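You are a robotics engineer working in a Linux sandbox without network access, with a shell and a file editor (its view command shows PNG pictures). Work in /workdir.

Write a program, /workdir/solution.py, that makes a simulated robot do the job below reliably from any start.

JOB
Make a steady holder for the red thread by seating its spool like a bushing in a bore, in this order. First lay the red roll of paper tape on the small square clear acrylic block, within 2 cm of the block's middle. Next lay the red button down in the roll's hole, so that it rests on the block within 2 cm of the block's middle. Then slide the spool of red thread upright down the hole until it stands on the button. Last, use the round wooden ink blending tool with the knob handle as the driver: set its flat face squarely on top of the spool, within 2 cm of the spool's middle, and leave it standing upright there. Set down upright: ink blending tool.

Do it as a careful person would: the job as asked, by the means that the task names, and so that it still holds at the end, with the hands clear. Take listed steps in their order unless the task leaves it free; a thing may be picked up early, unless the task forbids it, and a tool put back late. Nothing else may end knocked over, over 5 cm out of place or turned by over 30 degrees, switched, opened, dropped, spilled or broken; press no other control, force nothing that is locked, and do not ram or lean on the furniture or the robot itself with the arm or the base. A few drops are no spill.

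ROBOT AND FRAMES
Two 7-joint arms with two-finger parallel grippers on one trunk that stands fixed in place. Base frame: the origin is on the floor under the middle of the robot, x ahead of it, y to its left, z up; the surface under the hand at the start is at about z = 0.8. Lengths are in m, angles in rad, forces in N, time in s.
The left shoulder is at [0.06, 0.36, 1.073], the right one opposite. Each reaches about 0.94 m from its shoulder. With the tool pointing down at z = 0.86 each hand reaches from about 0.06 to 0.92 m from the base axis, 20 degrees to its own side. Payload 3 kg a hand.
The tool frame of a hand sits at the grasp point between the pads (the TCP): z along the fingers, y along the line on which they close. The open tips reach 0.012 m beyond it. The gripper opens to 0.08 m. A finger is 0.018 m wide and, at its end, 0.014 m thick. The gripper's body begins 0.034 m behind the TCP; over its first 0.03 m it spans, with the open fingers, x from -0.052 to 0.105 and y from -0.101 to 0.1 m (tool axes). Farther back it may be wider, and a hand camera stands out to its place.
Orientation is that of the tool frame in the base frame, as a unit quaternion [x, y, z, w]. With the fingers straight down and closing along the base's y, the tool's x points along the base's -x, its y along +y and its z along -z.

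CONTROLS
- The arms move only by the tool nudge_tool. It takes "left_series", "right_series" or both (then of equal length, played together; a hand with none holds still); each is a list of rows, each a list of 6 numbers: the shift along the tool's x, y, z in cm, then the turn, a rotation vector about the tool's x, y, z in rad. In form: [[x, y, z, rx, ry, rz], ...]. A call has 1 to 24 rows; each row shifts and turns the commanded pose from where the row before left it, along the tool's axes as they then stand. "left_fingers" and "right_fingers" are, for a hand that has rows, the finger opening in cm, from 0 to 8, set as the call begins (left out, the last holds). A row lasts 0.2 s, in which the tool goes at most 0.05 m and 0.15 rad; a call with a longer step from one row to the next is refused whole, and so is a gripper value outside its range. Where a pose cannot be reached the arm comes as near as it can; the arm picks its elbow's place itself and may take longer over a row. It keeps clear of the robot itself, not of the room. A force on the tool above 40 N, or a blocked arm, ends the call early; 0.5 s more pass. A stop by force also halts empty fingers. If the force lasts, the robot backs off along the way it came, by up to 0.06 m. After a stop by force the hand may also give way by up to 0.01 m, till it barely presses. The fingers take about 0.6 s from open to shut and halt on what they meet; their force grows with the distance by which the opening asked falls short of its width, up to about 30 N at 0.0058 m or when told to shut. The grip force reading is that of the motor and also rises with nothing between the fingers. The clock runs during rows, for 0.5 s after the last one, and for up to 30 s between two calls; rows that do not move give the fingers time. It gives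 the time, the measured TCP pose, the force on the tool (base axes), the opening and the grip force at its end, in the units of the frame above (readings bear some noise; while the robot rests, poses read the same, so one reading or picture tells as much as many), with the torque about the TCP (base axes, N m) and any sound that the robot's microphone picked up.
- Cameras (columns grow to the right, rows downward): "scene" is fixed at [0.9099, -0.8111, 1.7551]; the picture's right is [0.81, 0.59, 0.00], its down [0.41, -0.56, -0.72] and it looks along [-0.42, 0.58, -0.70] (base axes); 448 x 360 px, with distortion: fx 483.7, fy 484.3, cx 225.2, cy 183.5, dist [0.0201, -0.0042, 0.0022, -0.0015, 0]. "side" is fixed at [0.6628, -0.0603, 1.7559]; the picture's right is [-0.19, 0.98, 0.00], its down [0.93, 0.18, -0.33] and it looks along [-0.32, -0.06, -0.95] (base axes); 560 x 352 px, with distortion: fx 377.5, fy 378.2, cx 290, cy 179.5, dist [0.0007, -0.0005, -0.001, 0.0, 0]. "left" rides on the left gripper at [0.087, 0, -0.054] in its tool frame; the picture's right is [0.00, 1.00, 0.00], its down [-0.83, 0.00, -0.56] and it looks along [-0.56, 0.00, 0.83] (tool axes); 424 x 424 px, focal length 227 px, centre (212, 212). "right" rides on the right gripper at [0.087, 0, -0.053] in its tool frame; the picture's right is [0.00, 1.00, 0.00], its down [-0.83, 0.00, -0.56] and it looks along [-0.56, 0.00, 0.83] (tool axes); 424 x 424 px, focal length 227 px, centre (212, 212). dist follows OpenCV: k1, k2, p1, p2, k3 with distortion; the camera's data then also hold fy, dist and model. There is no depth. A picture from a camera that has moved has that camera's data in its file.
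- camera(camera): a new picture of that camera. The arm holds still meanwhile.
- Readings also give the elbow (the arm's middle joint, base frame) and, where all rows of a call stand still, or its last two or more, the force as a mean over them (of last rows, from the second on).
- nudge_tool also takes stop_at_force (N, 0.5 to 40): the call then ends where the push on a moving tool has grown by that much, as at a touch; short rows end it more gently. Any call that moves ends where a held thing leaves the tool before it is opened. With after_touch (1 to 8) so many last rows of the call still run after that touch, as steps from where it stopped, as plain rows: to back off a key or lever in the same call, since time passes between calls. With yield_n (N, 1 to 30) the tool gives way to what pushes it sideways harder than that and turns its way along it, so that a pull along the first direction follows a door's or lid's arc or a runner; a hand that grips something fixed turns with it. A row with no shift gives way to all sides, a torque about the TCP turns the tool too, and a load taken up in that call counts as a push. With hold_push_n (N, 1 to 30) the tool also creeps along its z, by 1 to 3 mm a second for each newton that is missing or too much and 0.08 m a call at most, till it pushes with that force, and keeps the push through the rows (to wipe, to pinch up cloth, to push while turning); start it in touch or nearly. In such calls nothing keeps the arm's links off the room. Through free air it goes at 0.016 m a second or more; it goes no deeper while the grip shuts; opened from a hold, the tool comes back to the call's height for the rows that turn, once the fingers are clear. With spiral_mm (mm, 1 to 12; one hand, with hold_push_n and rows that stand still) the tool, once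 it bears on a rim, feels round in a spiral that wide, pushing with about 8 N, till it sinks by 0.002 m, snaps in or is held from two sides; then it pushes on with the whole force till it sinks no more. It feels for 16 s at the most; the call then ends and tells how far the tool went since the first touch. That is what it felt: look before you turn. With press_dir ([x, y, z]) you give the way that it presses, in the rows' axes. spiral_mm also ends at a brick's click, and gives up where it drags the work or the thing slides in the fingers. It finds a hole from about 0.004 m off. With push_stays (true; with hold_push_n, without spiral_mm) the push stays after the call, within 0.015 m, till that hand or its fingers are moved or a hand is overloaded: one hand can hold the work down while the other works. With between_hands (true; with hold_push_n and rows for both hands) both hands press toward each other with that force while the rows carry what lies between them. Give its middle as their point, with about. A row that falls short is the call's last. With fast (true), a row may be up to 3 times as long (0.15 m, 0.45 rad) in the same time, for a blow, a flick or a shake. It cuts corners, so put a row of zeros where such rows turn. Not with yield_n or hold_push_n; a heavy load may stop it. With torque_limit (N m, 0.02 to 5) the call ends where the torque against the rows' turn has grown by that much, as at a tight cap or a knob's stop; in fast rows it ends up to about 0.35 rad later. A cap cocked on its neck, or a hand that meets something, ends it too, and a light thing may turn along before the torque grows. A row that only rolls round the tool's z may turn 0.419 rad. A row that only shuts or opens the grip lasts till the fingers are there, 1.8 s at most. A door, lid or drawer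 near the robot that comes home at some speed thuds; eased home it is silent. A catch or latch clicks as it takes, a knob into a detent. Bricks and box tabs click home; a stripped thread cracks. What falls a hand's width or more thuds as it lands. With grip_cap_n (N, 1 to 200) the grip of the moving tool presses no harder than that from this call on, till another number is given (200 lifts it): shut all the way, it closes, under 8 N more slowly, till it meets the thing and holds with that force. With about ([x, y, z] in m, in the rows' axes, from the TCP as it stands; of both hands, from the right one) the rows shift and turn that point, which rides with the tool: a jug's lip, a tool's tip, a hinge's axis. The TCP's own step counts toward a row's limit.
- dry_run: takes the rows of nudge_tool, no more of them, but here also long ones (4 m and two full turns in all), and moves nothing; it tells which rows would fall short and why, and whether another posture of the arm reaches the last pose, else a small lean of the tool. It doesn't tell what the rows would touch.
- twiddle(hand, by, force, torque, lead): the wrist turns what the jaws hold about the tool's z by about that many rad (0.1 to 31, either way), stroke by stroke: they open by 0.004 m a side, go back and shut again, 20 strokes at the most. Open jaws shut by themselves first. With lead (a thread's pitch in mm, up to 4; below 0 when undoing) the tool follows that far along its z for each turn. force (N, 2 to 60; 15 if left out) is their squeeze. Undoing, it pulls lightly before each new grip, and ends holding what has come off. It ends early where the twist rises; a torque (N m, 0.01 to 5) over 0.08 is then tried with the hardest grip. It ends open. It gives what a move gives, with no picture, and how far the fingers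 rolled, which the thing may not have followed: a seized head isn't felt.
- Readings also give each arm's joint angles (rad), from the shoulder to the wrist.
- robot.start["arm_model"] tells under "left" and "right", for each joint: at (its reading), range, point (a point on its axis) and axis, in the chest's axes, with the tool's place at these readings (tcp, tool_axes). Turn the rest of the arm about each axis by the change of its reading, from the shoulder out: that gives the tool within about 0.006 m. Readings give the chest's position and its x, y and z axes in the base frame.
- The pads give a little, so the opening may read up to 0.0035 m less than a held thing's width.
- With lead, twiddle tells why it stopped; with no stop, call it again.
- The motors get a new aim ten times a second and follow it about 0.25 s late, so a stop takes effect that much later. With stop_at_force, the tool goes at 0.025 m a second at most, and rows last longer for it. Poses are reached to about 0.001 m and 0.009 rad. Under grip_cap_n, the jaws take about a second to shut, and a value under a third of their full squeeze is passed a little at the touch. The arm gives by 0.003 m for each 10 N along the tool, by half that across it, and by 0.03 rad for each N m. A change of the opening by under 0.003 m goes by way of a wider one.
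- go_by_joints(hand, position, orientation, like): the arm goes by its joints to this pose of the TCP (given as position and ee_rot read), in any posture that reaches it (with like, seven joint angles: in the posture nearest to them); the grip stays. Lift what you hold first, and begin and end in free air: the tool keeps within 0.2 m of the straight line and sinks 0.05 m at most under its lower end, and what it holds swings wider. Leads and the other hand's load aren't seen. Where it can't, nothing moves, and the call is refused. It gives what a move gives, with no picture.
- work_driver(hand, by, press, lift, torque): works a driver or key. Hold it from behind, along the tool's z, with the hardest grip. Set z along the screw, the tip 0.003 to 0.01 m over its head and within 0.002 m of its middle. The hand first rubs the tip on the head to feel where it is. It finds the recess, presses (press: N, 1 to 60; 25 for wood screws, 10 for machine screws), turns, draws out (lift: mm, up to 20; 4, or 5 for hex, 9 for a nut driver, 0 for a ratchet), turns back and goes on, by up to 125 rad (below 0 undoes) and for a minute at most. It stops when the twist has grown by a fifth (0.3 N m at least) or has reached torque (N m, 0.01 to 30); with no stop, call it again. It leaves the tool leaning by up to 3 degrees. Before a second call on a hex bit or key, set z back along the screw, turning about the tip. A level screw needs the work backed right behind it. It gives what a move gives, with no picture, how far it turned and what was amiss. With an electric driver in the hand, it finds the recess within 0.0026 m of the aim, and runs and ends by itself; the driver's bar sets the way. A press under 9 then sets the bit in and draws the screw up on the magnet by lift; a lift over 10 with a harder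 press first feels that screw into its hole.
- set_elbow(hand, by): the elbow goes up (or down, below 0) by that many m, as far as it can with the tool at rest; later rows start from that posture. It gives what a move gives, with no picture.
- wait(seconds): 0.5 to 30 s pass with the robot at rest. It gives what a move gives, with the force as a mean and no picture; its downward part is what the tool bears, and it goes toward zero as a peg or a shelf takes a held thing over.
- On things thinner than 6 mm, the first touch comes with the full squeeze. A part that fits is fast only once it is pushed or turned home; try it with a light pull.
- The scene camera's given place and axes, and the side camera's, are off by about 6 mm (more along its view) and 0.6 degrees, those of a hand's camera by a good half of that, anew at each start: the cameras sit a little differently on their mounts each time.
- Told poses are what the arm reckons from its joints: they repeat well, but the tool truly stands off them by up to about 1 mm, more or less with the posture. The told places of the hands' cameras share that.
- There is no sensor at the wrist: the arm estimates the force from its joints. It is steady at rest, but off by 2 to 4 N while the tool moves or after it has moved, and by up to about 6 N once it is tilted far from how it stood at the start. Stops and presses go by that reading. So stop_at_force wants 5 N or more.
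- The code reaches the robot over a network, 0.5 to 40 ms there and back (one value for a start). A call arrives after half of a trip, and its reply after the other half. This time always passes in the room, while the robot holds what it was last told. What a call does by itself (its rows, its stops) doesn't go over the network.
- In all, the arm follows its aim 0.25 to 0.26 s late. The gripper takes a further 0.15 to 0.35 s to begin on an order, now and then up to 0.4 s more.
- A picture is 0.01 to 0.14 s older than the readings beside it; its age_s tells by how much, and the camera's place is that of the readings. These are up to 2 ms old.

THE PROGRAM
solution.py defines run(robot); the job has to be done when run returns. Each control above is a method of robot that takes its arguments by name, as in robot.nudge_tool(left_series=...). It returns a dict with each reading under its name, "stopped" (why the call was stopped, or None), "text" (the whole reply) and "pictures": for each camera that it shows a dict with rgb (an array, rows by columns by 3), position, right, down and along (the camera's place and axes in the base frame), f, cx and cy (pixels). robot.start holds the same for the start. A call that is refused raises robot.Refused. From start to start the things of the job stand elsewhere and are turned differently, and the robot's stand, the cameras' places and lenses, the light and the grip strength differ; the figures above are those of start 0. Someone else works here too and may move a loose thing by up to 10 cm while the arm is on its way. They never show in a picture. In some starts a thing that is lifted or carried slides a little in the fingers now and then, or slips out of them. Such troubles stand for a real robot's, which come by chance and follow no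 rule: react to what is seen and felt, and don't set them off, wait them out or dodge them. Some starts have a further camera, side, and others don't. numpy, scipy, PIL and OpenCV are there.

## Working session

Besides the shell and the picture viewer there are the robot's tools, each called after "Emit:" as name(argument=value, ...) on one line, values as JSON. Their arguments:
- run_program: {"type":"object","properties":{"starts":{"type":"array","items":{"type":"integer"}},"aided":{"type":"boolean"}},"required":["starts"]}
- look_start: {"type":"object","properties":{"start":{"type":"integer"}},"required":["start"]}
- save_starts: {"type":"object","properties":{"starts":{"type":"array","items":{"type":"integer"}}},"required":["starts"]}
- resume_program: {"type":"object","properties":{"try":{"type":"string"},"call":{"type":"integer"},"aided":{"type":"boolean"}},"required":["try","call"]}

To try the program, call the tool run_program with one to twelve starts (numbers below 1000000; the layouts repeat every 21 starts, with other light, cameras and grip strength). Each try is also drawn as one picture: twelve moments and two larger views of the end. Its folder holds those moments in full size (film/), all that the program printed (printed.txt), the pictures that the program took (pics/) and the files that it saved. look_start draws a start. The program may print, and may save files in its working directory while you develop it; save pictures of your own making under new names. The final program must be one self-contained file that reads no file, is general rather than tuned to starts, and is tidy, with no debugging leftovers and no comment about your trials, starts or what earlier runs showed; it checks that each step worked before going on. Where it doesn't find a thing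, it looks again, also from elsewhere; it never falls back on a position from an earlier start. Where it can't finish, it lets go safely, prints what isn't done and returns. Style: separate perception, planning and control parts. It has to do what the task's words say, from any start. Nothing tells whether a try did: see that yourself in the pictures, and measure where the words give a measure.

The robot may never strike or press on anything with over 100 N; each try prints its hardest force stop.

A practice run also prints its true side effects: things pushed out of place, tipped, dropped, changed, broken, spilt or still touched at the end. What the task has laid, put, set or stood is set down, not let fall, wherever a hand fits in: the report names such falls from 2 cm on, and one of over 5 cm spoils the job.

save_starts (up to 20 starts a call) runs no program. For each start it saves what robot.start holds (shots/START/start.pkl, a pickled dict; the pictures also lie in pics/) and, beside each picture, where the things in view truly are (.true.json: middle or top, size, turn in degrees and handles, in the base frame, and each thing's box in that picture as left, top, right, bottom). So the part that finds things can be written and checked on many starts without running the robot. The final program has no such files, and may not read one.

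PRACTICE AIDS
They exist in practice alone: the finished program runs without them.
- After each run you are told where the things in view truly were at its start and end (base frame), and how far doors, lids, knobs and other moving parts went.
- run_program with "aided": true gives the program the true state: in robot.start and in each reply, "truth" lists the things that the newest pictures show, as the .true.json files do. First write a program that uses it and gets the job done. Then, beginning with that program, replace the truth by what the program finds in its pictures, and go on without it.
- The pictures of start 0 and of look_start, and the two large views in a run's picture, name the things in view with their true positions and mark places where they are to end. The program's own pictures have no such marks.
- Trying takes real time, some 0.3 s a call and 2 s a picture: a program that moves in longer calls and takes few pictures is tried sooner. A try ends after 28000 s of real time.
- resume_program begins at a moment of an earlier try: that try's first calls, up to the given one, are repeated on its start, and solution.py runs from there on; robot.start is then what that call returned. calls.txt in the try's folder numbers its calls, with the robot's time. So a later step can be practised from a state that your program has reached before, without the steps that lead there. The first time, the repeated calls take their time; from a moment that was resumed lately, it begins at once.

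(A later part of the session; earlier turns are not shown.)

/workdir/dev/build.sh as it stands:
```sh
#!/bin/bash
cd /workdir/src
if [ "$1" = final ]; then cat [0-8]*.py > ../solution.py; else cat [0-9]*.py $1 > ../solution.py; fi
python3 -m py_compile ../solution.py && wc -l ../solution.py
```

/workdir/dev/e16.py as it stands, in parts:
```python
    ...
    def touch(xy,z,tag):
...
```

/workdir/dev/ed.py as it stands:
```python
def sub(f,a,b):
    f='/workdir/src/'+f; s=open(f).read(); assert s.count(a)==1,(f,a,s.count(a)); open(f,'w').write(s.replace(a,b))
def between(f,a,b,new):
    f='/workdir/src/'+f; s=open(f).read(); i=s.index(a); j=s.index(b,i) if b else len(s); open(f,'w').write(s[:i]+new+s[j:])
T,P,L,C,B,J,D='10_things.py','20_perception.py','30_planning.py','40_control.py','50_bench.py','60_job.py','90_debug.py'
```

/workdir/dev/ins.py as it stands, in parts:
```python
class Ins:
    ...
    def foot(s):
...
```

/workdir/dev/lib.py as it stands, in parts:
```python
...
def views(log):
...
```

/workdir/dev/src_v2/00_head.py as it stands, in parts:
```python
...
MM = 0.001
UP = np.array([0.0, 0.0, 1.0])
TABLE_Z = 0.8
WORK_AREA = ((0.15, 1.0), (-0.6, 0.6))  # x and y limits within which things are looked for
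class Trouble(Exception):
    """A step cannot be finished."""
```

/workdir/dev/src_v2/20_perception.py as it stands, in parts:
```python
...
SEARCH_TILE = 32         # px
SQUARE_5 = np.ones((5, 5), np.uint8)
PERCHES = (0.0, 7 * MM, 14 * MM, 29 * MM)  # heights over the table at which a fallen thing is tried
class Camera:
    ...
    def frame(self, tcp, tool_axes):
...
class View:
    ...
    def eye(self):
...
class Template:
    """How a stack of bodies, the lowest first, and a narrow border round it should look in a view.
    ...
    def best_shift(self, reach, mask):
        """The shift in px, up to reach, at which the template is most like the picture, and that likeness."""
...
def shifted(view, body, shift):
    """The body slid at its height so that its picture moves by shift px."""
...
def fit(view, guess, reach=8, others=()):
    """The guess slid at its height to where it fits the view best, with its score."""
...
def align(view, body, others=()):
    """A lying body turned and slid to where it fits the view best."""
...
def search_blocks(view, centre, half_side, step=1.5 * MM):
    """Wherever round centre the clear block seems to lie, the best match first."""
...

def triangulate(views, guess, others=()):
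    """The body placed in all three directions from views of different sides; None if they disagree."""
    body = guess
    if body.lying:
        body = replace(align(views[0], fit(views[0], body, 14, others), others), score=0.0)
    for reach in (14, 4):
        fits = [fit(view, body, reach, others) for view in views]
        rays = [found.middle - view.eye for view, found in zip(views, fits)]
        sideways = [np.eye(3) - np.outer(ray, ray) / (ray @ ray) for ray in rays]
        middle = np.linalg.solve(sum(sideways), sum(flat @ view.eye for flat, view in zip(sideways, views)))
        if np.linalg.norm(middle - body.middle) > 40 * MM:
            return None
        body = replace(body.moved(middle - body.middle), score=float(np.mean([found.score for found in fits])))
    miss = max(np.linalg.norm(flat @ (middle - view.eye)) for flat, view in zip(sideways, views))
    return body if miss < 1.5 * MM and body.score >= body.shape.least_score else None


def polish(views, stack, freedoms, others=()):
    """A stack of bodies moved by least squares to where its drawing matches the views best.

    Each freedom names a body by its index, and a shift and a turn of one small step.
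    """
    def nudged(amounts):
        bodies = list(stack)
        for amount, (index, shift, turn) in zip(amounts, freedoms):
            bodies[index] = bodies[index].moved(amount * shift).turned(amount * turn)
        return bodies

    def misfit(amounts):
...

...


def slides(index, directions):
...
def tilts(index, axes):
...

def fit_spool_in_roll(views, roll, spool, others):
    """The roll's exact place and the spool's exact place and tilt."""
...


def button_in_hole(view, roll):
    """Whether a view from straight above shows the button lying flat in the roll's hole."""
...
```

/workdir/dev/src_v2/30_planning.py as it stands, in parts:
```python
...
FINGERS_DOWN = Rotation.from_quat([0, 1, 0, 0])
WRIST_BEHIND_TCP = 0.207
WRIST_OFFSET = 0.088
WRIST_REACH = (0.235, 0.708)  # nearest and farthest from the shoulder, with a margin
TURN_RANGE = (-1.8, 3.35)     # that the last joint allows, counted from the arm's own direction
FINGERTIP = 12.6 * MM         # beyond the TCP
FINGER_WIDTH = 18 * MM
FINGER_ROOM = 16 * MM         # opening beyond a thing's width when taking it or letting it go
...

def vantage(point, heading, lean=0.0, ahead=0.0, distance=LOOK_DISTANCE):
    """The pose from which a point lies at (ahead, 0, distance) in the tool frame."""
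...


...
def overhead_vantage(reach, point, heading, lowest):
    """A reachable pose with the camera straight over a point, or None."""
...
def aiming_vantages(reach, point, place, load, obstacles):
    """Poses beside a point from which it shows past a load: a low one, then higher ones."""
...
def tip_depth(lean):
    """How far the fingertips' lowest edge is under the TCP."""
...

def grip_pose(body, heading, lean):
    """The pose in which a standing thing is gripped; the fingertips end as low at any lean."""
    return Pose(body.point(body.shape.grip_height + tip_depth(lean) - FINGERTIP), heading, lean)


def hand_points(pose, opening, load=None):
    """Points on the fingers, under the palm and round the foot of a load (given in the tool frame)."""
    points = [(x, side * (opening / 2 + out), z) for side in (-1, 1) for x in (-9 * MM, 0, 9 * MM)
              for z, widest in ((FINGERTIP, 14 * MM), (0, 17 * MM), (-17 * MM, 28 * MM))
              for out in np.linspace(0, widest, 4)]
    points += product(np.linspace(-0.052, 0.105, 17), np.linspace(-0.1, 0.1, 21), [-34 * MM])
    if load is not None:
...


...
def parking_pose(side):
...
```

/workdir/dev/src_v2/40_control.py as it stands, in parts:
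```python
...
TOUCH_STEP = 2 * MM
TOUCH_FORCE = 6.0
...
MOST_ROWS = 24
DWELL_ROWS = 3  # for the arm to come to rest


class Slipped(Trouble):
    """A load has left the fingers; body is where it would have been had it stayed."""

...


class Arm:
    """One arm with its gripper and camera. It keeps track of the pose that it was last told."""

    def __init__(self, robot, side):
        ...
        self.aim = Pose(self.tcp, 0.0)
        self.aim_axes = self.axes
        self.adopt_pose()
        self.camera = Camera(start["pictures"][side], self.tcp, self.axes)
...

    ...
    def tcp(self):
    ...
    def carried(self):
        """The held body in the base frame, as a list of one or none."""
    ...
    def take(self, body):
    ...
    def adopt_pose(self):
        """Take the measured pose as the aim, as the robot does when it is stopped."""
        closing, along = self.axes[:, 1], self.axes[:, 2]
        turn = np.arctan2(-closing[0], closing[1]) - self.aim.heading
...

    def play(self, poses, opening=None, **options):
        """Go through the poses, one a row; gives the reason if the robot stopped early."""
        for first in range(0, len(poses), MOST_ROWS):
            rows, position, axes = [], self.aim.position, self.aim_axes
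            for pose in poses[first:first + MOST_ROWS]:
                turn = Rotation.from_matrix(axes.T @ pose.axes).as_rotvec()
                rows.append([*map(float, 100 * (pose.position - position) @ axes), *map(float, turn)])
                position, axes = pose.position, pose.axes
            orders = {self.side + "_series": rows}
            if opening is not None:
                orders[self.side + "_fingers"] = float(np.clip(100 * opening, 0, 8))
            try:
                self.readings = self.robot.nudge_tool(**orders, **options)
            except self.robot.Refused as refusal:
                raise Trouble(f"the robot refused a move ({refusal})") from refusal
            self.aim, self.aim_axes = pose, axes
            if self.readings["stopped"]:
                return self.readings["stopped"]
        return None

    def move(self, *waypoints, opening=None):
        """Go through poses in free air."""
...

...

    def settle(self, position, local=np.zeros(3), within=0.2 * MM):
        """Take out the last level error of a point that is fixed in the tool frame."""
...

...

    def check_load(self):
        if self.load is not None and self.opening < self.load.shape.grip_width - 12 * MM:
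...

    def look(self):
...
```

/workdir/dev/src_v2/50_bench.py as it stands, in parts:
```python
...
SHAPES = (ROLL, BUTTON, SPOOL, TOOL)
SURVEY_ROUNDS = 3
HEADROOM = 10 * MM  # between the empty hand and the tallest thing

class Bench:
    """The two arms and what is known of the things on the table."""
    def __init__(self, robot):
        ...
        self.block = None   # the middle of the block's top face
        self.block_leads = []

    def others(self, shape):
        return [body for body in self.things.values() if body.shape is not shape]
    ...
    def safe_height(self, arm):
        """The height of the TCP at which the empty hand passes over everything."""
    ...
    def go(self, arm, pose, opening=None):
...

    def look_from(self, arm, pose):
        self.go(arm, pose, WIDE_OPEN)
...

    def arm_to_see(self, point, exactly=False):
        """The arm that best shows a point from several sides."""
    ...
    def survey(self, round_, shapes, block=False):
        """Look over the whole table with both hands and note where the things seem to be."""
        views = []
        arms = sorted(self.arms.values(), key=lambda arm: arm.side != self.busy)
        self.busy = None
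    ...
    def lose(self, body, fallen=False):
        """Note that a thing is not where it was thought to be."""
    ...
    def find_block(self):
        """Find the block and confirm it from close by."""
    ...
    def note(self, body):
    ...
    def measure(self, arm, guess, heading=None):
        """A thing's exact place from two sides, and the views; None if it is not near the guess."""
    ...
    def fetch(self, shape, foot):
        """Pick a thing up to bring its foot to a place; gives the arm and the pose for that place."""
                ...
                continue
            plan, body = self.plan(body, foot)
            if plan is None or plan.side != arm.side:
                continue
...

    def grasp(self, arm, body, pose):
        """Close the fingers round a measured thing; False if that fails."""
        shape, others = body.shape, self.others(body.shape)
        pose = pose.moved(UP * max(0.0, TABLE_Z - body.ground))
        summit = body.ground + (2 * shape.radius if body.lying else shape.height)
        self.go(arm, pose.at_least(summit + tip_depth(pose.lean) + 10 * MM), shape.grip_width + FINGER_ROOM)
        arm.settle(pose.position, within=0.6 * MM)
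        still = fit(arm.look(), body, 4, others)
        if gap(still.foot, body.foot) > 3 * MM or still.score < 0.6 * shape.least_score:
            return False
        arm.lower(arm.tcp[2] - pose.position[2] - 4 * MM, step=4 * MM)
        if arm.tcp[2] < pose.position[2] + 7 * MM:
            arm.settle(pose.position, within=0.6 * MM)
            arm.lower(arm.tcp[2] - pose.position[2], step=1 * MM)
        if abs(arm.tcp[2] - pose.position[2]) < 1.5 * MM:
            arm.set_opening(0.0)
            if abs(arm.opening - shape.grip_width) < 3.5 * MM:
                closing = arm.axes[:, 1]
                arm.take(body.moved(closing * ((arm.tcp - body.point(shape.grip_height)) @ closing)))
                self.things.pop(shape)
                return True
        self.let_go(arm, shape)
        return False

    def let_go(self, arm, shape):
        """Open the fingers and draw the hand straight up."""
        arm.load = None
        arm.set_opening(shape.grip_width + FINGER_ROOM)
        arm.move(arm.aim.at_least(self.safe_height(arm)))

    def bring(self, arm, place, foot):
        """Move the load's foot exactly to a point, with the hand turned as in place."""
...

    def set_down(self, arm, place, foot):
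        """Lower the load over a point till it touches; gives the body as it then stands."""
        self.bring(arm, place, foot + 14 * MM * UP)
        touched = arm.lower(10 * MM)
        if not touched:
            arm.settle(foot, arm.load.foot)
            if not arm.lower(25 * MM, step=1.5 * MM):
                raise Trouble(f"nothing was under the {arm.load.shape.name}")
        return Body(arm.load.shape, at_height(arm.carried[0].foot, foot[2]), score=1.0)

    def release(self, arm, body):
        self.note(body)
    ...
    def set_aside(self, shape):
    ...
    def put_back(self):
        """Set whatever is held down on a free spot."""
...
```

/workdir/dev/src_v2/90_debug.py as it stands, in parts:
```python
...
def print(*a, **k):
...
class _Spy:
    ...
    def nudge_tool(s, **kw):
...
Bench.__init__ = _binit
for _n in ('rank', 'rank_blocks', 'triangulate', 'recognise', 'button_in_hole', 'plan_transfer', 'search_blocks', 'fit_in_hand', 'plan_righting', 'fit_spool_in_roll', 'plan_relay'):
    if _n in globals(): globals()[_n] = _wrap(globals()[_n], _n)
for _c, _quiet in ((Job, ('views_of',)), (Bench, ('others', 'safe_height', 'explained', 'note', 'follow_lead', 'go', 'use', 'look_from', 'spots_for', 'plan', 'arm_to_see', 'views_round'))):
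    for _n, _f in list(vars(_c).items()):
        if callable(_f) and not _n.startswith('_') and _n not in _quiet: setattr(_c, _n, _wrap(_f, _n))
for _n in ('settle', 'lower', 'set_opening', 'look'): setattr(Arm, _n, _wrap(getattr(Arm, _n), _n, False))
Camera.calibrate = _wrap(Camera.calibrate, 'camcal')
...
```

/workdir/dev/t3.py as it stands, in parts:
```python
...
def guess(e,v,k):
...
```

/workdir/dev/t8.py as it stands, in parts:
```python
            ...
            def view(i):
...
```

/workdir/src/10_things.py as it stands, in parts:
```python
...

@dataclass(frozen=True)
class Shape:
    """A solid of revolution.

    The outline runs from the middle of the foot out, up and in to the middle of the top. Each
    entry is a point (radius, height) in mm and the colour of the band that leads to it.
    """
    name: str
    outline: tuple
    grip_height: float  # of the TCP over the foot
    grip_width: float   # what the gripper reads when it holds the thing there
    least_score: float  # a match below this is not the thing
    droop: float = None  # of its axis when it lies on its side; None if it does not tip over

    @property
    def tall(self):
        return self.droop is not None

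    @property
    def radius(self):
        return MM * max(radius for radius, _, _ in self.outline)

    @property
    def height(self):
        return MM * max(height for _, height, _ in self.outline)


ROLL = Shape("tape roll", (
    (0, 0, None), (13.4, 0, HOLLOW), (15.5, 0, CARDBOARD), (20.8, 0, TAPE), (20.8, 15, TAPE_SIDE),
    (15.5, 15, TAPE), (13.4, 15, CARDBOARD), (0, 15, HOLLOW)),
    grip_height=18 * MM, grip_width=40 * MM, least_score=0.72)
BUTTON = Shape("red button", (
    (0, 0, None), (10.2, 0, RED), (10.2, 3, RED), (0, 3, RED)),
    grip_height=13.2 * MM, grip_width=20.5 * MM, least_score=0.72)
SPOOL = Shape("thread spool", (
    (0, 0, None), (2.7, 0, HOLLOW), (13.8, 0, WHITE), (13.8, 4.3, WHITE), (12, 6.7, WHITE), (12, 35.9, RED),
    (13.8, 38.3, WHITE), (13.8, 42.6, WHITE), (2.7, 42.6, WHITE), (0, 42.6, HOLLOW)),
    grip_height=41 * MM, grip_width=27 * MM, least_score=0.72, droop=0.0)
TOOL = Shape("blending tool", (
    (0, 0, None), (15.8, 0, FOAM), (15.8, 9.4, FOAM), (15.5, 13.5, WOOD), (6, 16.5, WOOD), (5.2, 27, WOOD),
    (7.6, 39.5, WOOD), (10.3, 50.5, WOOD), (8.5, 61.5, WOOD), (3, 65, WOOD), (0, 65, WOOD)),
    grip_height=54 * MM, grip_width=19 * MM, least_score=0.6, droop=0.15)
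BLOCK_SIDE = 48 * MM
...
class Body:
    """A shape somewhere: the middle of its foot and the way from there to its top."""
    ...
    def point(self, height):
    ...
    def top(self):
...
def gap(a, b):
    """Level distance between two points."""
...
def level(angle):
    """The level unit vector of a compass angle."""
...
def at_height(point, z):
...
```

```bash
cd /workdir/dev; python3 - <<'E'
from ed import *
sub('00_head.py','UP = np.array([0.0, 0.0, 1.0])\n','AXES = np.eye(3)\nUP = AXES[2]\n')
sub('00_head.py','''    """A step cannot be finished."""
''','''    """A step cannot be finished."""


class Slipped(Trouble):
    """A load has left the fingers; body is where it would have been had it stayed."""

    def __init__(self, body):
        super().__init__(f"the {body.shape.name} slipped out of the fingers")
        self.body = body


class Misplaced(Trouble):
    """A thing is not where its step was to leave it."""

    def __init__(self, shape, complaint):
        super().__init__(f"the {shape.name} {complaint}")
        self.shape = shape
''')
# ---------- perception
between(P,'def triangulate(','def polish(','''def triangulate(views, guess, others=()):
    """The body placed in all three directions from views of different sides; None if they disagree."""
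    body = align(views[0], fit(views[0], guess, 14, others), others) if guess.lying else guess
    for first in (True, False):
        fits = [fit(view, body, 14 if first else 4, others) for view in views]
        rays = [found.middle - view.eye for view, found in zip(views, fits)]
        sideways = [AXES - np.outer(ray, ray) / (ray @ ray) for ray in rays]
        middle = np.linalg.solve(sum(sideways), sum(flat @ view.eye for flat, view in zip(sideways, views)))
        score = float(np.mean([found.score for found in fits]))
        if np.linalg.norm(middle - body.middle) > 40 * MM or score < 0.3:
            return None
        body = replace(body.moved(middle - body.middle), score=score)
        if first and body.shape.tall:
            body = polish(views, [body], slides(0, AXES) + tilts(0, body.across), others)[0]
            body = body.turned(-body.tilt) if body.slant < UPRIGHT else body
    miss = max(np.linalg.norm(flat @ (middle - view.eye)) for flat, view in zip(sideways, views))
    return body if miss < 1.5 * MM and body.score >= body.shape.least_score else None


''')
sub(P,"SQUARE_5 = ","UPRIGHT = 0.045          # the slant up to which a thing counts as upright\nSQUARE_5 = ")
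between(P,'def fit_spool_in_roll(','def button_in_hole(','''def fit_load(view, others):
    """The held body as it shows between the fingers, with its score."""
    body = view.carried[0]
    template = Template(view, [body], others)
    body = shifted(view, body, template.best_shift(12, template.seen)[0])
    freedoms = slides(0, AXES) + tilts(0, body.across) if body.shape.tall else slides(0, AXES[:2])
    body = polish([view], [body], freedoms, others)[0]
    return replace(body, score=Template(view, [body], others).score())


def fit_resting(view, support, load, others):
    """A support and the held body that has touched down on it, as one view shows them together."""
    ray = view.eye - load.middle
    load = load.moved(ray * (support.top[2] - load.foot[2]) / ray[2])
    return polish([view], [support, load], slides(0, AXES[:2]) + slides(1, AXES[:2]) + tilts(1, load.across), others)


def fit_stack(views, support, body):
    """The exact place of a support, and the exact place and tilt of what stands on it."""
    return polish(views, [support, body], slides(0, AXES) + slides(1, AXES) + tilts(1, body.across))


''')
# ---------- planning
between(L,'@dataclass(frozen=True)\nclass Pose:','def vantage(','''@dataclass(frozen=True)
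class Pose:
    """A pose of the TCP.

    The camera looks along the compass angle heading, lean raises its side of the hand, and bank
    tips the hand sideways.
    """
    position: np.ndarray
    heading: float
    lean: float = 0.0
    bank: float = 0.0

    @property
    def axes(self):
        return (FINGERS_DOWN * Rotation.from_euler("ZYX", [-self.heading, self.lean, self.bank])).as_matrix()

    def facing(self, axes):
        """With other tool axes; the heading changes by less than half a turn."""
        back, lean, bank = (FINGERS_DOWN.inv() * Rotation.from_matrix(axes)).as_euler("ZYX")
        turn = (np.pi - back - self.heading) % (2 * np.pi) - np.pi
        return Pose(self.position, self.heading + turn, lean, bank)

    def turned(self, turn):
        return self.facing(Rotation.from_rotvec(turn).as_matrix() @ self.axes)

    def moved(self, shift):
        return replace(self, position=self.position + shift)

    def at_least(self, z):
        return replace(self, position=at_height(self.position, max(z, self.position[2])))


@dataclass(frozen=True)
class Reach:
    """Where an arm can go. spin is the way, +1 or -1, in which its last joint turns farther."""
    shoulder: np.ndarray
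    spin: float

    def bearing(self, point):
        return float(np.arctan2(point[1] - self.shoulder[1], point[0] - self.shoulder[0]))

    def heading(self, point, turn):
        return self.bearing(point) + self.spin * turn

    def headings(self, point):
        return self.heading(point, np.radians(np.arange(-90, 181, 15)))

    def stretch(self, pose):
        """The distance from the shoulder to the wrist."""
        along = pose.axes[:, 2]
        flange = pose.position - WRIST_BEHIND_TCP * along - self.shoulder
        outward = flange - (flange @ along) * along
        return float(np.linalg.norm(flange - WRIST_OFFSET * outward / np.linalg.norm(outward)))

    def margin(self, pose):
        """How far a pose lies within reach; below zero it does not."""
        if not TURN_RANGE[0] <= self.spin * (pose.heading - self.bearing(pose.position)) <= TURN_RANGE[1]:
            return -1.0
        return min(self.stretch(pose) - WRIST_REACH[0], WRIST_REACH[1] - self.stretch(pose))

    def path(self, start, goal, step):
        """Poses from start to goal that swing round the shoulder and keep within the arm's length."""
        first, last = (np.array([gap(pose.position, self.shoulder), self.bearing(pose.position), pose.position[2],
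                                 pose.heading, pose.lean, pose.bank]) for pose in (start, goal))
        longest = max(WRIST_REACH[1], self.stretch(start), self.stretch(goal))

        def between(radius, bearing, z, *angles):
            pose = Pose(at_height(self.shoulder + radius * level(bearing), z), *angles)
            return pose.moved(-level(bearing) * max(0.0, self.stretch(pose) - longest))

        count = int(max(1, np.ceil(np.linalg.norm(goal.position - start.position) / step),
                        np.ceil(np.linalg.norm((last - first)[3:]) / TURN_STEP)))
        while True:
            poses = [between(*values) for values in np.linspace(first, last, count + 1)]
            if np.linalg.norm(np.diff([pose.position for pose in poses], axis=0), axis=1).max() < 1.05 * step:
                return poses[1:]
            count += 1


''')
sub(L,"FINGERTIP = 12.6","TURN_STEP = 0.13              # per row\nFINGERTIP = 12.6")
between(L,'def grip_pose(','def hand_points(','''def grip_pose(body, heading, lean):
    """The pose in which a standing thing is gripped; the fingertips end as low at any lean."""
    return Pose(body.point(body.shape.grip_height + tip_depth(lean) - FINGERTIP), heading, lean).turned(body.tilt)


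def squared(pose, load):
    """The pose turned so that a load, given in the tool frame, stands upright."""
    return pose.turned(-replace(load, axis=pose.axes @ load.axis).tilt)


''')
# ---------- control
between(C,'class Slipped(','class Arm:','')
sub(C,"        self.aim_axes = self.axes\n        self.adopt_pose()","        self.adopt_pose()")
between(C,'        closing, along = self.axes[:, 1]','    def play(','''        self.aim = replace(self.aim, position=self.tcp).facing(self.axes)

''')
between(C,'    def play(','    def move(','''    def play(self, poses, opening=None, **options):
        """Go through the poses, one a row; gives the reason if the robot stopped early."""
        for first in range(0, len(poses), MOST_ROWS):
            part = poses[first:first + MOST_ROWS]
            orders = {self.side + "_series": [row(*pair) for pair in zip([self.aim, *part], part)]}
            if opening is not None:
                orders[self.side + "_fingers"] = float(np.clip(100 * opening, 0, 8))
            try:
                self.readings = self.robot.nudge_tool(**orders, **options)
            except self.robot.Refused as refusal:
                raise Trouble(f"the robot refused a move ({refusal})") from refusal
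            self.aim = part[-1]
            if self.readings["stopped"]:
                self.adopt_pose()
                return self.readings["stopped"]
        return None

''')
sub(C,'class Arm:','''def row(start, end):
    """The step from one pose to the next as the robot takes it: in the tool's axes, in cm and rad."""
    turn = Rotation.from_matrix(start.axes.T @ end.axes).as_rotvec()
    return [*map(float, 100 * (end.position - start.position) @ start.axes), *map(float, turn)]


class Arm:''')
between(C,'    def settle(','    def check_load(','''    def settle(self, position, local=np.zeros(3), within=0.4 * MM):
        """Take out the last level error of a point that is fixed in the tool frame."""
        for _ in range(4):
            error = at_height(position - self.tcp - self.axes @ local, 0.0)
            if np.linalg.norm(error) < within:
                break
            self.play([self.aim.moved(SETTLE_GAIN * error)] * (1 + DWELL_ROWS))

    def lower(self, depth, force=TOUCH_FORCE, step=TOUCH_STEP):
        """Go straight down by depth at most; True if the hand was stopped by a touch."""
        start = self.aim
        stopped = self.play(self.reach.path(start, start.moved(-depth * UP), step), stop_at_force=force)
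        if stopped and "on the row's line" in stopped:
            self.aim = replace(start, position=at_height(start.position, self.tcp[2]))
        self.check_load()
        return bool(stopped)

    def set_opening(self, opening):
        """Move the fingers; False if a force on the hand stopped them."""
        return not self.play([self.aim], opening)

''')
sub(C,"DWELL_ROWS = 3  # for the arm to come to rest\n","DWELL_ROWS = 3     # for the arm to come to rest\nSETTLE_GAIN = 0.7  # each stop scatters a little, so an error is not taken out in full\n")
E
sed -n 1,30p ../src/40_control.py
```

```text
# =====================================================================================
# Control
# =====================================================================================

FAST_STEP = 45 * MM   # per row of 0.2 s
CARRY_STEP = 16 * MM
TOUCH_STEP = 2 * MM
TOUCH_FORCE = 6.0
WIDE_OPEN = 80 * MM
MOST_ROWS = 24
DWELL_ROWS = 3     # for the arm to come to rest
SETTLE_GAIN = 0.7  # each stop scatters a little, so an error is not taken out in full


def row(start, end):
    """The step from one pose to the next as the robot takes it: in the tool's axes, in cm and rad."""
    turn = Rotation.from_matrix(start.axes.T @ end.axes).as_rotvec()
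    return [*map(float, 100 * (end.position - start.position) @ start.axes), *map(float, turn)]


class Arm:
    """One arm with its gripper and camera. It keeps track of the pose that it was last told."""

    def __init__(self, robot, side):
        self.robot, self.side = robot, side
        self.readings = start = robot.start
        model = start["arm_model"][side]
        shoulder = np.array(start["chest position"]) + np.array(model["point"][1]) @ np.array(start["chest axes"])
```

```bash
cd /workdir/dev; python3 - <<'E'
from ed import *
between(P,'def fit_resting(','def fit_stack(','''def fit_landed(view, support, load, others):
    """A support and the held body that has touched down on it, as one view shows them together."""
    ray = view.eye - load.middle
    load = load.moved(ray * (support.top[2] - load.foot[2]) / ray[2])
    return polish([view], [support, load], slides(0, AXES[:2]) + slides(1, AXES[:2]) + tilts(1, load.across), others)


''')
sub(B,"SURVEY_ROUNDS = 3\n","SURVEY_ROUNDS = 3   # different ways of looking over the table\nMOST_SURVEYS = 10\n")
sub(B,"        self.block_leads = []\n","        self.block_leads = []\n        self.surveys = 0\n")
sub(B,'''        views = []
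        arms = sorted(''','''        self.surveys += 1
        if self.surveys > MOST_SURVEYS:
            return
        views = []
        arms = sorted(''')
sub(B,'''    def arm_to_see(self''','''    def look_past_load(self, arm, pose):
        """A view from a pose, in which the load's place in the fingers is measured anew."""
        view = self.look_from(arm, pose)
        load = fit_load(view, self.others(arm.load.shape))
        if load.score < 0.7 * load.shape.least_score:
            raise Trouble(f"the {load.shape.name} does not sit in the fingers as it should")
        arm.take(load)
        return replace(view, carried=[load])

    def arm_to_see(self''')
between(B,'    def grasp(','    def let_go(','''    def grasp(self, arm, body, pose):
        """Close the fingers round a measured thing; False if that fails."""
        shape = body.shape
        summit = body.ground + (2 * shape.radius if body.lying else shape.height)
        self.go(arm, pose.at_least(summit + tip_depth(pose.lean) + 10 * MM), shape.grip_width + FINGER_ROOM)
        arm.settle(pose.position, within=0.6 * MM)
        still = fit(arm.look(), body, 4, self.others(shape))
        if gap(still.foot, body.foot) > 3 * MM or still.score < 0.6 * shape.least_score:
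            return False
        if self.reach_down(arm, pose, shape is BUTTON) and arm.set_opening(0.0) and abs(arm.opening - shape.grip_width) < 3 * MM:
            closing = arm.axes[:, 1]
            arm.take(body.moved(closing * ((arm.tcp - body.point(shape.grip_height)) @ closing)))
            self.things.pop(shape)
            return True
        self.let_go(arm, shape)
        return False

    def reach_down(self, arm, pose, to_ground):
        """Bring the open fingers down to a grip pose; False if they land on something before.

        For a flat thing the fingertips feel for the ground and then just clear it.
        """
        height = pose.position[2]
        if not arm.lower(arm.tcp[2] - height - 4 * MM, step=4 * MM):
            arm.settle(pose.position, within=0.6 * MM)
            if arm.lower(arm.tcp[2] - height + (7 * MM if to_ground else 0.0), step=1 * MM) and to_ground:
                arm.play([arm.aim.moved(0.6 * MM * UP)] * (1 + DWELL_ROWS))
        return abs(arm.tcp[2] - height) < 2.2 * MM

''')
sub(B,'''            plan, body = self.plan(body, foot)
''','''            if body.ground < TABLE_Z + 1.5 * MM:
                body = body.moved(UP * (TABLE_Z - body.ground))
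            plan, body = self.plan(body, foot)
''')
between(B,'    def set_down(','    def release(','''    def set_down(self, arm, place, foot):
        """Lower the load over a point till it touches; gives the body as it then stands."""
        self.bring(arm, place, foot + 10 * MM * UP)
        if not arm.lower(30 * MM, step=1.5 * MM):
            raise Trouble(f"nothing was under the {arm.load.shape.name}")
        return Body(arm.load.shape, at_height(arm.carried[0].foot, foot[2]), score=1.0)

''')
open('/workdir/src/60_job.py','w').write('''

# =====================================================================================
# The job
# =====================================================================================

MOST_TROUBLES = 6
MOST_CORRECTIONS = 5
PUSH_FORCE = 15.0
ON_PLACE = 12 * MM  # how far a thing may be off the middle of what it stands on


@dataclass(frozen=True)
class Step:
    """act brings a thing to its place; check raises Misplaced unless it is there."""
    shape: Shape
    words: str
    act: callable
    check: callable


class Job:
    """The four steps, and what to do when one of them goes wrong."""

    def __init__(self, robot):
        self.bench = Bench(robot)
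        self.steps = (Step(ROLL, "lay the tape roll on the block", self.lay_roll, self.check_roll),
                      Step(BUTTON, "lay the red button in the roll's hole", self.lay_button, self.check_button),
                      Step(SPOOL, "slide the spool into the roll's hole", self.seat_spool, self.check_spool),
                      Step(TOOL, "stand the blending tool on the spool", self.stand_tool, self.check_tool))
        self.acted = 0    # how many steps have been carried out
        self.checked = 0  # how many of them have been seen to hold
        self.spool_gap = None  # between the spool's foot and the button

    # ----- shared by the steps -----

    def views_of(self, arm, place, point):
        """Views of the point to which a load is to go, taken one by one as they are needed."""
        for pose in aiming_vantages(arm.reach, point, place, arm.load, self.bench.others(arm.load.shape)):
            yield self.bench.look_past_load(arm, pose)

    def fetch_for(self, shape, support_shape):
        """Bring a thing beside its support and see that again; gives the arm, its pose there and the support."""
        bench = self.bench
        arm, place = bench.fetch(shape, bench.things[support_shape].top)
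        for view in self.views_of(arm, place, bench.things[support_shape].top):
            support = fit(view, bench.things[support_shape], 10, bench.others(support_shape))
            if support.score >= support_shape.least_score:
                bench.note(support)
                return arm, place, support
        raise Misplaced(support_shape, "is no longer in its place")

    def set_onto(self, arm, place, support, within):
        """Set the load on a support, and anew while a picture shows it aslant or off the middle."""
        bench = self.bench
        for _ in range(MOST_CORRECTIONS):
            bench.set_down(arm, squared(place, arm.load), support.top)
            if arm.carried[0].foot[2] < support.top[2] - 6 * MM:
                break
            support, load = fit_landed(arm.look(), support, arm.carried[0], bench.others(support.shape))
            arm.take(load)
            if gap(load.foot, support.foot) < within and load.slant < UPRIGHT:
                break

    def inspect(self, shape, foot):
        """Measure a thing that should stand on a point; gives it and the views."""
        bench = self.bench
        guess = bench.things.get(shape, Body(shape, foot))
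        body, views = bench.measure(bench.arm_to_see(foot, exactly=True), guess)
        if body is None:
            bench.lose(guess, fallen=True)
            raise Misplaced(shape, "does not stand where it was set")
        if gap(body.foot, foot) > ON_PLACE or body.slant > 2 * UPRIGHT:
            raise Misplaced(shape, "is off its place")
        return body, views

    # ----- the steps -----

    def lay_roll(self):
        bench = self.bench
        block = bench.find_block()
        if BUTTON in bench.things and gap(bench.things[BUTTON].foot, block) < BLOCK_SIDE:
            bench.set_aside(BUTTON)
        arm, place = bench.fetch(ROLL, block)
        sightings = (found for view in self.views_of(arm, place, block) for found in search_blocks(view, block, 15 * MM))
        if not any(found.score > 0.6 for found in sightings):
            raise Trouble("the block is no longer in its place")
        bench.release(arm, bench.set_down(arm, place, block))

    def check_roll(self):
        roll = self.inspect(ROLL, self.bench.block)[0]
        if abs(roll.foot[2] - self.bench.block[2]) > 6 * MM:
            raise Misplaced(ROLL, "does not have the block under it")

    def lay_button(self):
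        """The fingers do not fit into the hole, so the button is let go with their tips at its rim."""
        arm, place, roll = self.fetch_for(BUTTON, ROLL)
        self.bench.bring(arm, place, roll.top + UP * (tip_depth(place.lean) + 1.5 * MM + (place.axes @ arm.load.foot)[2]))
        self.bench.let_go(arm, BUTTON)

    def check_button(self):
        bench = self.bench
        roll = bench.things[ROLL]
        arm = bench.arm_to_see(roll.top, exactly=True)
        view = bench.look_from(arm, overhead_vantage(arm.reach, roll.top, arm.aim.heading, bench.safe_height(arm)))
        button = Body(BUTTON, roll.foot, score=1.0)
        if not button_in_hole(view, fit(view, roll, others=[button])):
            bench.lose(button, fallen=True)
            raise Misplaced(BUTTON, "does not lie flat in the roll's hole")
        bench.note(button)

    def seat_spool(self):
        """The flange is as wide as the hole: it is centred first, then pushed, but not forced."""
        arm, place, roll = self.fetch_for(SPOOL, ROLL)
        self.set_onto(arm, place, roll, within=0.45 * MM)
        arm.push(ROLL.height, PUSH_FORCE)
        self.bench.release(arm, arm.carried[0])

    def check_spool(self):
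        bench = self.bench
        spool, views = self.inspect(SPOOL, bench.things[ROLL].top)
        roll, spool = fit_stack(views, bench.things[ROLL], spool)
        bench.note(roll)
        bench.note(spool)
        if gap(spool.foot, roll.foot) > 1.2 * MM or spool.slant > UPRIGHT:
            raise Misplaced(SPOOL, "does not stand upright in the middle of the roll's hole")
        self.spool_gap = spool.foot[2] - roll.foot[2] - BUTTON.height

    def stand_tool(self):
        arm, place, spool = self.fetch_for(TOOL, SPOOL)
        self.set_onto(arm, place, spool, within=2 * MM)
        self.bench.release(arm, arm.carried[0])

    def check_tool(self):
        top = self.bench.things[SPOOL].top
        if abs(self.inspect(TOOL, top)[0].foot[2] - top[2]) > 5 * MM:
            raise Misplaced(TOOL, "does not have the spool under it")

    # ----- running them -----

    def go_on(self):
        while self.checked < len(self.steps):
            step = self.steps[self.checked]
            if self.acted == self.checked:
                step.act()
                self.acted += 1
            step.check()
            self.checked += 1

    def take_stock(self, trouble):
        """A step whose check has failed is done again; one that is only in doubt is checked again."""
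        if isinstance(trouble, Slipped):
            self.bench.lose(trouble.body, fallen=True)
        if isinstance(trouble, Misplaced):
            index = [step.shape for step in self.steps].index(trouble.shape)
            if index == self.checked:
                self.acted = index
            self.checked = index

    def work(self):
        for _ in range(MOST_TROUBLES):
            try:
                self.bench.put_back()
                if not self.bench.surveys:
                    self.bench.survey(0, (ROLL, SPOOL, TOOL, BUTTON), block=True)
                return self.go_on()
            except Trouble as trouble:
                print("Trouble:", trouble)
                self.take_stock(trouble)

    def withdraw(self):
        """Set down whatever is still held and take both hands clear."""
        for action in (self.bench.put_back, self.bench.park):
            try:
                action()
            except Trouble as trouble:
                print("Trouble:", trouble)

    def report(self):
        missing = [step.words for step in self.steps[self.checked:]]
        if self.checked > 2 and self.spool_gap > 3 * MM:
            missing.insert(0, f"the spool does not stand on the button: its flange stuck {self.spool_gap / MM:.0f} mm "
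                              f"above it under a push of {PUSH_FORCE:.0f} N")
        for words in missing:
            print("Not done:", words)
        if not missing:
            print("The thread holder is built.")


def run(robot):
    job = Job(robot)
    job.work()
    job.withdraw()
    job.report()
''')
sub(C,'''    def set_opening(''','''    def push(self, depth, force):
        """Push the load down by depth at most, then ease off to where it has got."""
        self.lower(depth + force / STIFFNESS, force, step=1 * MM)

    def set_opening(''')
sub(C,"WIDE_OPEN = ","STIFFNESS = 2000.0    # of the arm against a push from below, in N / m\nWIDE_OPEN = ")
sub(B,'''    def look_from(self''','''    def park(self):
        for arm in self.arms.values():
            self.go(arm, parking_pose(arm.side))

    def look_from(self''')
sub(D,"'fit_in_hand', 'plan_righting', 'fit_spool_in_roll'","'fit_load', 'fit_landed', 'plan_righting', 'fit_stack'")
sub(D,"for _n in ('settle', 'lower', 'set_opening', 'look')","for _n in ('settle', 'lower', 'set_opening', 'look', 'push')")
sub(D,"'arm_to_see', 'views_round')","'arm_to_see', 'views_round', 'look_past_load')")
E
./build.sh; python3 t6.py | tail -25
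```

```text
1696 ../solution.py
0 roll l l0.0 h0.0/-1.6 c99 | button r l0.0 h0.0/1.6 c99 | spool l l0.0 h-2.1/-1.6 c15 | tool l l0.0 h0.0/-1.6 c99
1 roll r l0.0 h2.4/1.6 c9 | button r l0.0 h0.0/1.6 c99 | spool r l0.0 h-0.5/1.6 c19 | tool r l0.0 h0.0/1.6 c99
2 roll r l0.0 h0.0/1.6 c51 | button r l0.0 h0.0/1.6 c99 | spool r l0.0 h1.3/1.6 c18 | tool r l0.0 h0.0/1.6 c99
3 roll r l0.0 h0.0/1.6 c49 | button l l0.0 h0.0/-1.6 c90 | spool l l0.0 h0.0/-1.6 c99 | tool l l0.0 h0.0/-1.6 c99
4 roll r l0.0 h-0.8/1.6 c16 | button r l0.0 h0.0/1.6 c99 | spool l l0.0 h0.0/-1.6 c86 | tool r l0.0 h0.0/1.6 c99
5 roll r l0.0 h-0.3/1.6 c15 | button r l0.0 h1.8/1.6 c12 | spool l l0.0 h0.0/-1.6 c99 | tool l l0.0 h0.0/-1.6 c48
6 roll l l0.0 h0.0/-1.6 c97 | button l l0.0 h0.0/-1.6 c99 | spool r l0.0 h3.1/1.6 c21 | tool l l0.0 h0.0/-1.6 c99
7 roll l l0.42000000000000015 h0.0/-3.1 c21 | button l l0.42000000000000015 h0.0/-3.1 c99 | spool l l0.42000000000000015 h0.0/-3.1 c39 | tool l l0.42000000000000015 h0.0/-3.1 c99
8 roll l l0.25 h-1.6/-1.6 c17 | button r l0.0 h0.0/1.6 c99 | spool l l0.0 h0.0/-1.6 c34 | tool l l0.0 h0.0/-1.6 c99
9 roll l l0.0 h0.0/-1.6 c78 | button r l0.0 h0.0/1.6 c99 | spool r l0.0 h1.6/1.6 c22 | tool l l0.0 h0.0/-1.6 c99
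10 roll l l0.0 h0.0/-1.6 c39 | button l l0.0 h0.0/-1.6 c29 | spool l l0.0 h0.0/-1.6 c27 | tool l l0.0 h0.0/-1.6 c99
11 roll l l0.0 h0.0/-1.6 c52 | button l l0.0 h0.0/-1.6 c99 | spool l l0.0 h-1.0/-1.6 c16 | tool l l0.0 h0.0/-1.6 c99
12 roll l l0.0 h0.0/-1.6 c49 | button l l0.0 h0.0/-1.6 c77 | spool l l0.0 h0.0/-1.6 c71 | tool l l0.0 h0.0/-1.6 c99
13 roll r l0.0 h0.0/1.6 c49 | button l l0.0 h0.0/-1.6 c99 | spool l l0.0 h0.0/-1.6 c82 | tool r l0.0 h0.0/1.6 c99
14 roll l l0.0 h0.0/-1.6 c99 | button r l0.0 h0.0/1.6 c99 | spool r l0.0 h1.6/1.6 c23 | tool l l0.0 h0.0/-1.6 c99
15 roll l l0.0 h-1.3/-1.6 c9 | button l l0.0 h0.0/-1.6 c99 | spool l l0.0 h-1.8/-1.6 c31 | tool l l0.0 h0.0/-1.6 c99
16 roll l l0.0 h0.0/-1.6 c64 | button l l0.0 h0.0/-1.6 c17 | spool l l0.0 h0.0/-1.6 c99 | tool l l0.0 h0.0/-1.6 c99
17 roll l l0.0 h0.0/-1.6 c78 | button l l0.0 h0.0/-1.6 c87 | spool r l0.0 h0.0/1.6 c41 | tool l l0.0 h0.0/-1.6 c99
18 roll r l0.0 h-0.0/1.6 c23 | button r l0.0 h0.0/1.6 c79 | spool l l0.0 h0.0/-1.6 c99 | tool l l0.0 h0.0/-1.6 c99
19 roll l l0.0 h0.0/-1.6 c34 | button r l0.0 h0.0/1.6 c99 | spool l l0.0 h0.0/-1.6 c84 | tool l l0.0 h0.0/-1.6 c99
20 roll l l0.0 h0.0/-1.6 c16 | button l l0.0 h0.0/-1.6 c99 | spool l l0.0 h0.0/-1.6 c99 | tool l l0.0 h0.0/-1.6 c99
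```

Emit:
run_program(starts=[0,6,7,9], aided=true)

```text
start 0: the program ran to its end; ended at 356 s after 169 calls; force stops 0; side effects: none; picture: runs/032_start0/film.png
truly, at the start (base frame, m): red paper tape roll middle [0.353, -0.225, 0.807], turned -166.0 degrees; small acrylic block middle [0.662, -0.058, 0.809], turned -75.0 degrees; button middle [0.532, -0.38, 0.802], turned 92.0 degrees; thread spool middle [0.443, 0.155, 0.821], turned 37.0 degrees; ink blending tool middle [0.366, 0.137, 0.832], turned 111.0 degrees; large acrylic block middle [0.605, 0.225, 0.806], turned -82.0 degrees; cream note card middle [0.705, 0.225, 0.8], turned -87.0 degrees; white background card middle [0.62, 0.35, 0.8], turned -94.0 degrees; blue ink pad lid middle [0.805, 0.225, 0.812], turned -95.0 degrees; blue ink pad middle [0.805, 0.225, 0.807], turned -95.0 degrees; button middle [0.505, -0.25, 0.802], turned -90.0 degrees; noel stamp middle [0.785, 0.32, 0.813], turned -100.0 degrees; teal sparkle pen middle [0.577, -0.415, 0.806], turned 92.0 degrees; fine-tip glue bottle middle [0.505, -0.45, 0.812], turned -90.0 degrees; glue nozzle middle [0.545, -0.45, 0.812], turned -90.0 degrees; silver sparkle pen middle [0.614, -0.418, 0.806], turned 95.0 degrees
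truly, at the end (base frame, m): red paper tape roll middle [0.664, -0.059, 0.822], turned 132.0 degrees; small acrylic block middle [0.662, -0.058, 0.809], turned -75.0 degrees; button middle [0.532, -0.38, 0.802], turned 92.0 degrees; thread spool middle [0.443, 0.155, 0.821], turned 37.0 degrees; ink blending tool middle [0.366, 0.137, 0.832], turned 111.0 degrees; fine-tip glue bottle middle [0.505, -0.45, 0.812], turned -90.0 degrees; art brush middle [0.565, 0.57, 0.805], turned -88.0 degrees; glue nozzle middle [0.545, -0.45, 0.812], turned -90.0 degrees; medium snowflake die middle [0.595, -0.575, 0.8], turned -90.0 degrees; gold glitter card middle [0.595, -0.68, 0.8], turned -86.0 degrees; die press crank middle [0.697, -0.695, 0.926], turned to 0.0 degrees (shut 0.0, open 1440.0); teal pen cap middle [0.579, -0.47, 0.806], turned 92.0 degrees; red square card middle [0.595, -0.785, 0.8], turned -93.0 degrees; silver pen cap middle [0.619, -0.474, 0.806], turned 95.0 degrees
truly, parts that move: die press crank turns from 0 (shut) to 1440 (open) degrees: 0 at the start, 0 to 0 on the way, 0 at the end
Trouble: the red button could not be picked up
Trouble: the red button is nowhere to be seen
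Trouble: the red button is nowhere to be seen
Trouble: the red button is nowhere to be seen
Trouble: the red button is nowhere to be seen
Trouble: the red button is nowhere to be seen
Not done: lay the red button in the roll's hole
Not done: slide the spool into the roll's hole
Not done: stand the blending tool on the spool
cpu 147

start 6: the program ran to its end; ended at 388 s after 168 calls; force stops 0; side effects: none; picture: runs/032_start6/film.png
truly, at the start (base frame, m): red paper tape roll middle [0.317, -0.061, 0.807], turned 175.0 degrees; small acrylic block middle [0.612, -0.058, 0.809], turned -75.0 degrees; button middle [0.274, -0.264, 0.802], turned 49.0 degrees; thread spool middle [0.362, 0.291, 0.821], turned -41.0 degrees; ink blending tool middle [0.389, 0.189, 0.832], turned 159.0 degrees; large silver snowflake middle [0.684, -0.084, 0.804], turned -33.0 degrees; grid paper pad middle [0.674, -0.061, 0.802], turned -90.0 degrees; white card panel middle [0.668, -0.055, 0.804], turned -129.0 degrees; medium silver snowflake middle [0.627, -0.047, 0.804], turned -88.0 degrees; small silver snowflake middle [0.669, -0.017, 0.804], turned -67.0 degrees; aqua snowflake middle [0.782, -0.228, 0.817], turned -77.0 degrees; practice card middle [0.806, -0.193, 0.816], turned -100.0 degrees; scratched cutting plate middle [0.801, -0.207, 0.814], turned -96.0 degrees; yellow plastic shim middle [0.808, -0.209, 0.812], turned -93.0 degrees; frosted base plate middle [0.802, -0.212, 0.807], turned -97.0 degrees; button middle [0.455, -0.25, 0.802], turned -90.0 degrees
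truly, at the end (base frame, m): red paper tape roll middle [0.614, -0.062, 0.822], turned 106.0 degrees; small acrylic block middle [0.612, -0.058, 0.809], turned -75.0 degrees; button middle [0.274, -0.264, 0.802], turned 49.0 degrees; thread spool middle [0.362, 0.291, 0.821], turned -41.0 degrees; ink blending tool middle [0.389, 0.189, 0.832], turned 159.0 degrees; fine-tip glue bottle middle [0.455, -0.45, 0.812], turned -90.0 degrees; art brush middle [0.515, 0.57, 0.805], turned -88.0 degrees; die press crank middle [0.647, -0.695, 0.926], turned to 0.0 degrees (shut 0.0, open 1440.0); glue nozzle middle [0.495, -0.45, 0.812], turned -90.0 degrees; medium snowflake die middle [0.545, -0.575, 0.8], turned -90.0 degrees; gold glitter card middle [0.545, -0.68, 0.8], turned -86.0 degrees; teal pen cap middle [0.529, -0.47, 0.806], turned 92.0 degrees; red square card middle [0.545, -0.785, 0.8], turned -93.0 degrees; silver pen cap middle [0.569, -0.474, 0.806], turned 95.0 degrees; teal sparkle pen middle [0.527, -0.414, 0.806], turned 92.0 degrees; gold pen cap middle [0.608, -0.477, 0.806], turned 98.0 degrees
truly, parts that move: third advent drawer slides from 0 (shut) to 92 (open) mm: 0 at the start, 0 to 0 on the way, 0 at the end; second advent drawer slides from 0 (shut) to 92 (open) mm: 0 at the start, 0 to 0 on the way, 0 at the end; die press crank turns from 0 (shut) to 1440 (open) degrees: 0 at the start, 0 to 0 on the way, 0 at the end
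Trouble: the red button could not be picked up
Trouble: the red button is nowhere to be seen
Trouble: the red button is nowhere to be seen
Trouble: the red button is nowhere to be seen
Trouble: the red button is nowhere to be seen
Trouble: the red button is nowhere to be seen
Not done: lay the red button in the roll's hole
Not done: slide the spool into the roll's hole
Not done: stand the blending tool on the spool
cpu 176

start 7: the program ran to its end; ended at 400 s after 196 calls; force stops 0; side effects: none; picture: runs/032_start7/film.png
truly, at the start (base frame, m): red paper tape roll middle [0.598, 0.025, 0.807], turned 89.0 degrees; small acrylic block middle [0.862, 0.042, 0.809], turned -75.0 degrees; button middle [0.57, -0.231, 0.802], turned 48.0 degrees; thread spool middle [0.627, 0.212, 0.821], turned -163.0 degrees; ink blending tool middle [0.536, 0.088, 0.832], turned -68.0 degrees; button middle [0.705, -0.15, 0.802], turned -90.0 degrees; fine-tip glue bottle middle [0.705, -0.35, 0.812], turned -90.0 degrees; glue nozzle middle [0.745, -0.35, 0.812], turned -90.0 degrees; teal sparkle pen middle [0.777, -0.315, 0.806], turned 92.0 degrees; silver sparkle pen middle [0.814, -0.318, 0.806], turned 95.0 degrees; teal pen cap middle [0.779, -0.37, 0.806], turned 92.0 degrees; gold sparkle pen middle [0.851, -0.322, 0.806], turned 98.0 degrees; silver pen cap middle [0.819, -0.374, 0.806], turned 95.0 degrees; wax picker middle [0.885, -0.297, 0.804], turned -3.0 degrees; large acrylic block middle [0.805, 0.325, 0.806], turned -82.0 degrees; gold pen cap middle [0.858, -0.377, 0.806], turned 98.0 degrees
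truly, at the end (base frame, m): red paper tape roll middle [0.864, 0.041, 0.822], turned -76.0 degrees; small acrylic block middle [0.862, 0.042, 0.809], turned -75.0 degrees; button middle [0.57, -0.231, 0.802], turned 48.0 degrees; thread spool middle [0.627, 0.212, 0.821], turned -163.0 degrees; ink blending tool middle [0.536, 0.088, 0.832], turned -68.0 degrees
Trouble: the red button is nowhere to be seen
Trouble: the red button is nowhere to be seen
Trouble: the red button is nowhere to be seen
Trouble: the red button is nowhere to be seen
Trouble: the red button is nowhere to be seen
Trouble: the red button is nowhere to be seen
Not done: lay the red button in the roll's hole
Not done: slide the spool into the roll's hole
Not done: stand the blending tool on the spool
cpu 144

start 9: the program ran to its end; ended at 372 s after 166 calls; force stops 0; side effects: none; picture: runs/032_start9/film.png
truly, at the start (base frame, m): red paper tape roll middle [0.386, -0.15, 0.807], turned 68.0 degrees; small acrylic block middle [0.612, -0.108, 0.809], turned -75.0 degrees; button middle [0.475, -0.349, 0.802], turned -122.0 degrees; thread spool middle [0.399, 0.083, 0.821], turned 161.0 degrees; ink blending tool middle [0.316, 0.11, 0.832], turned -61.0 degrees; large acrylic block middle [0.555, 0.175, 0.806], turned -82.0 degrees; white background card middle [0.57, 0.3, 0.8], turned -94.0 degrees; cream note card middle [0.655, 0.175, 0.8], turned -87.0 degrees; button middle [0.455, -0.3, 0.802], turned -90.0 degrees; noel stamp middle [0.735, 0.27, 0.813], turned -100.0 degrees; blue ink pad lid middle [0.755, 0.175, 0.812], turned -95.0 degrees; blue ink pad middle [0.755, 0.175, 0.807], turned -95.0 degrees; teal sparkle pen middle [0.527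, -0.465, 0.806], turned 92.0 degrees; fine-tip glue bottle middle [0.455, -0.5, 0.812], turned -90.0 degrees; glue nozzle middle [0.495, -0.5, 0.812], turned -90.0 degrees; small silver snowflake middle [0.669, -0.067, 0.804], turned -67.0 degrees
truly, at the end (base frame, m): red paper tape roll middle [0.615, -0.111, 0.822], turned -5.0 degrees; small acrylic block middle [0.612, -0.108, 0.809], turned -75.0 degrees; button middle [0.475, -0.349, 0.802], turned -122.0 degrees; thread spool middle [0.399, 0.083, 0.821], turned 161.0 degrees; ink blending tool middle [0.316, 0.11, 0.832], turned -61.0 degrees; fine-tip glue bottle middle [0.455, -0.5, 0.812], turned -90.0 degrees; glue nozzle middle [0.495, -0.5, 0.812], turned -90.0 degrees; art brush middle [0.515, 0.52, 0.805], turned -88.0 degrees; teal pen cap middle [0.529, -0.52, 0.806], turned 92.0 degrees; medium snowflake die middle [0.545, -0.625, 0.8], turned -90.0 degrees; die press crank middle [0.647, -0.745, 0.926], turned to 0.0 degrees (shut 0.0, open 1440.0); gold glitter card middle [0.545, -0.73, 0.8], turned -86.0 degrees; silver pen cap middle [0.569, -0.524, 0.806], turned 95.0 degrees; teal sparkle pen middle [0.527, -0.465, 0.806], turned 92.0 degrees; powdered gift tag middle [0.6, 0.6, 0.8], turned -96.0 degrees; silver sparkle pen middle [0.564, -0.468, 0.806], turned 95.0 degrees
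truly, parts that move: star punch button slides from 0 (shut) to 8 (open) mm: -0 at the start, -0 to -0 on the way, -0 at the end; second advent drawer slides from 0 (shut) to 92 (open) mm: 0 at the start, 0 to 0 on the way, 0 at the end; die press crank turns from 0 (shut) to 1440 (open) degrees: 0 at the start, 0 to 0 on the way, 0 at the end
Trouble: the red button could not be picked up
Trouble: the red button is nowhere to be seen
Trouble: the red button is nowhere to be seen
Trouble: the red button is nowhere to be seen
Trouble: the red button is nowhere to be seen
Trouble: the red button is nowhere to be seen
Not done: lay the red button in the roll's hole
Not done: slide the spool into the roll's hole
Not done: stand the blending tool on the spool
cpu 167
```

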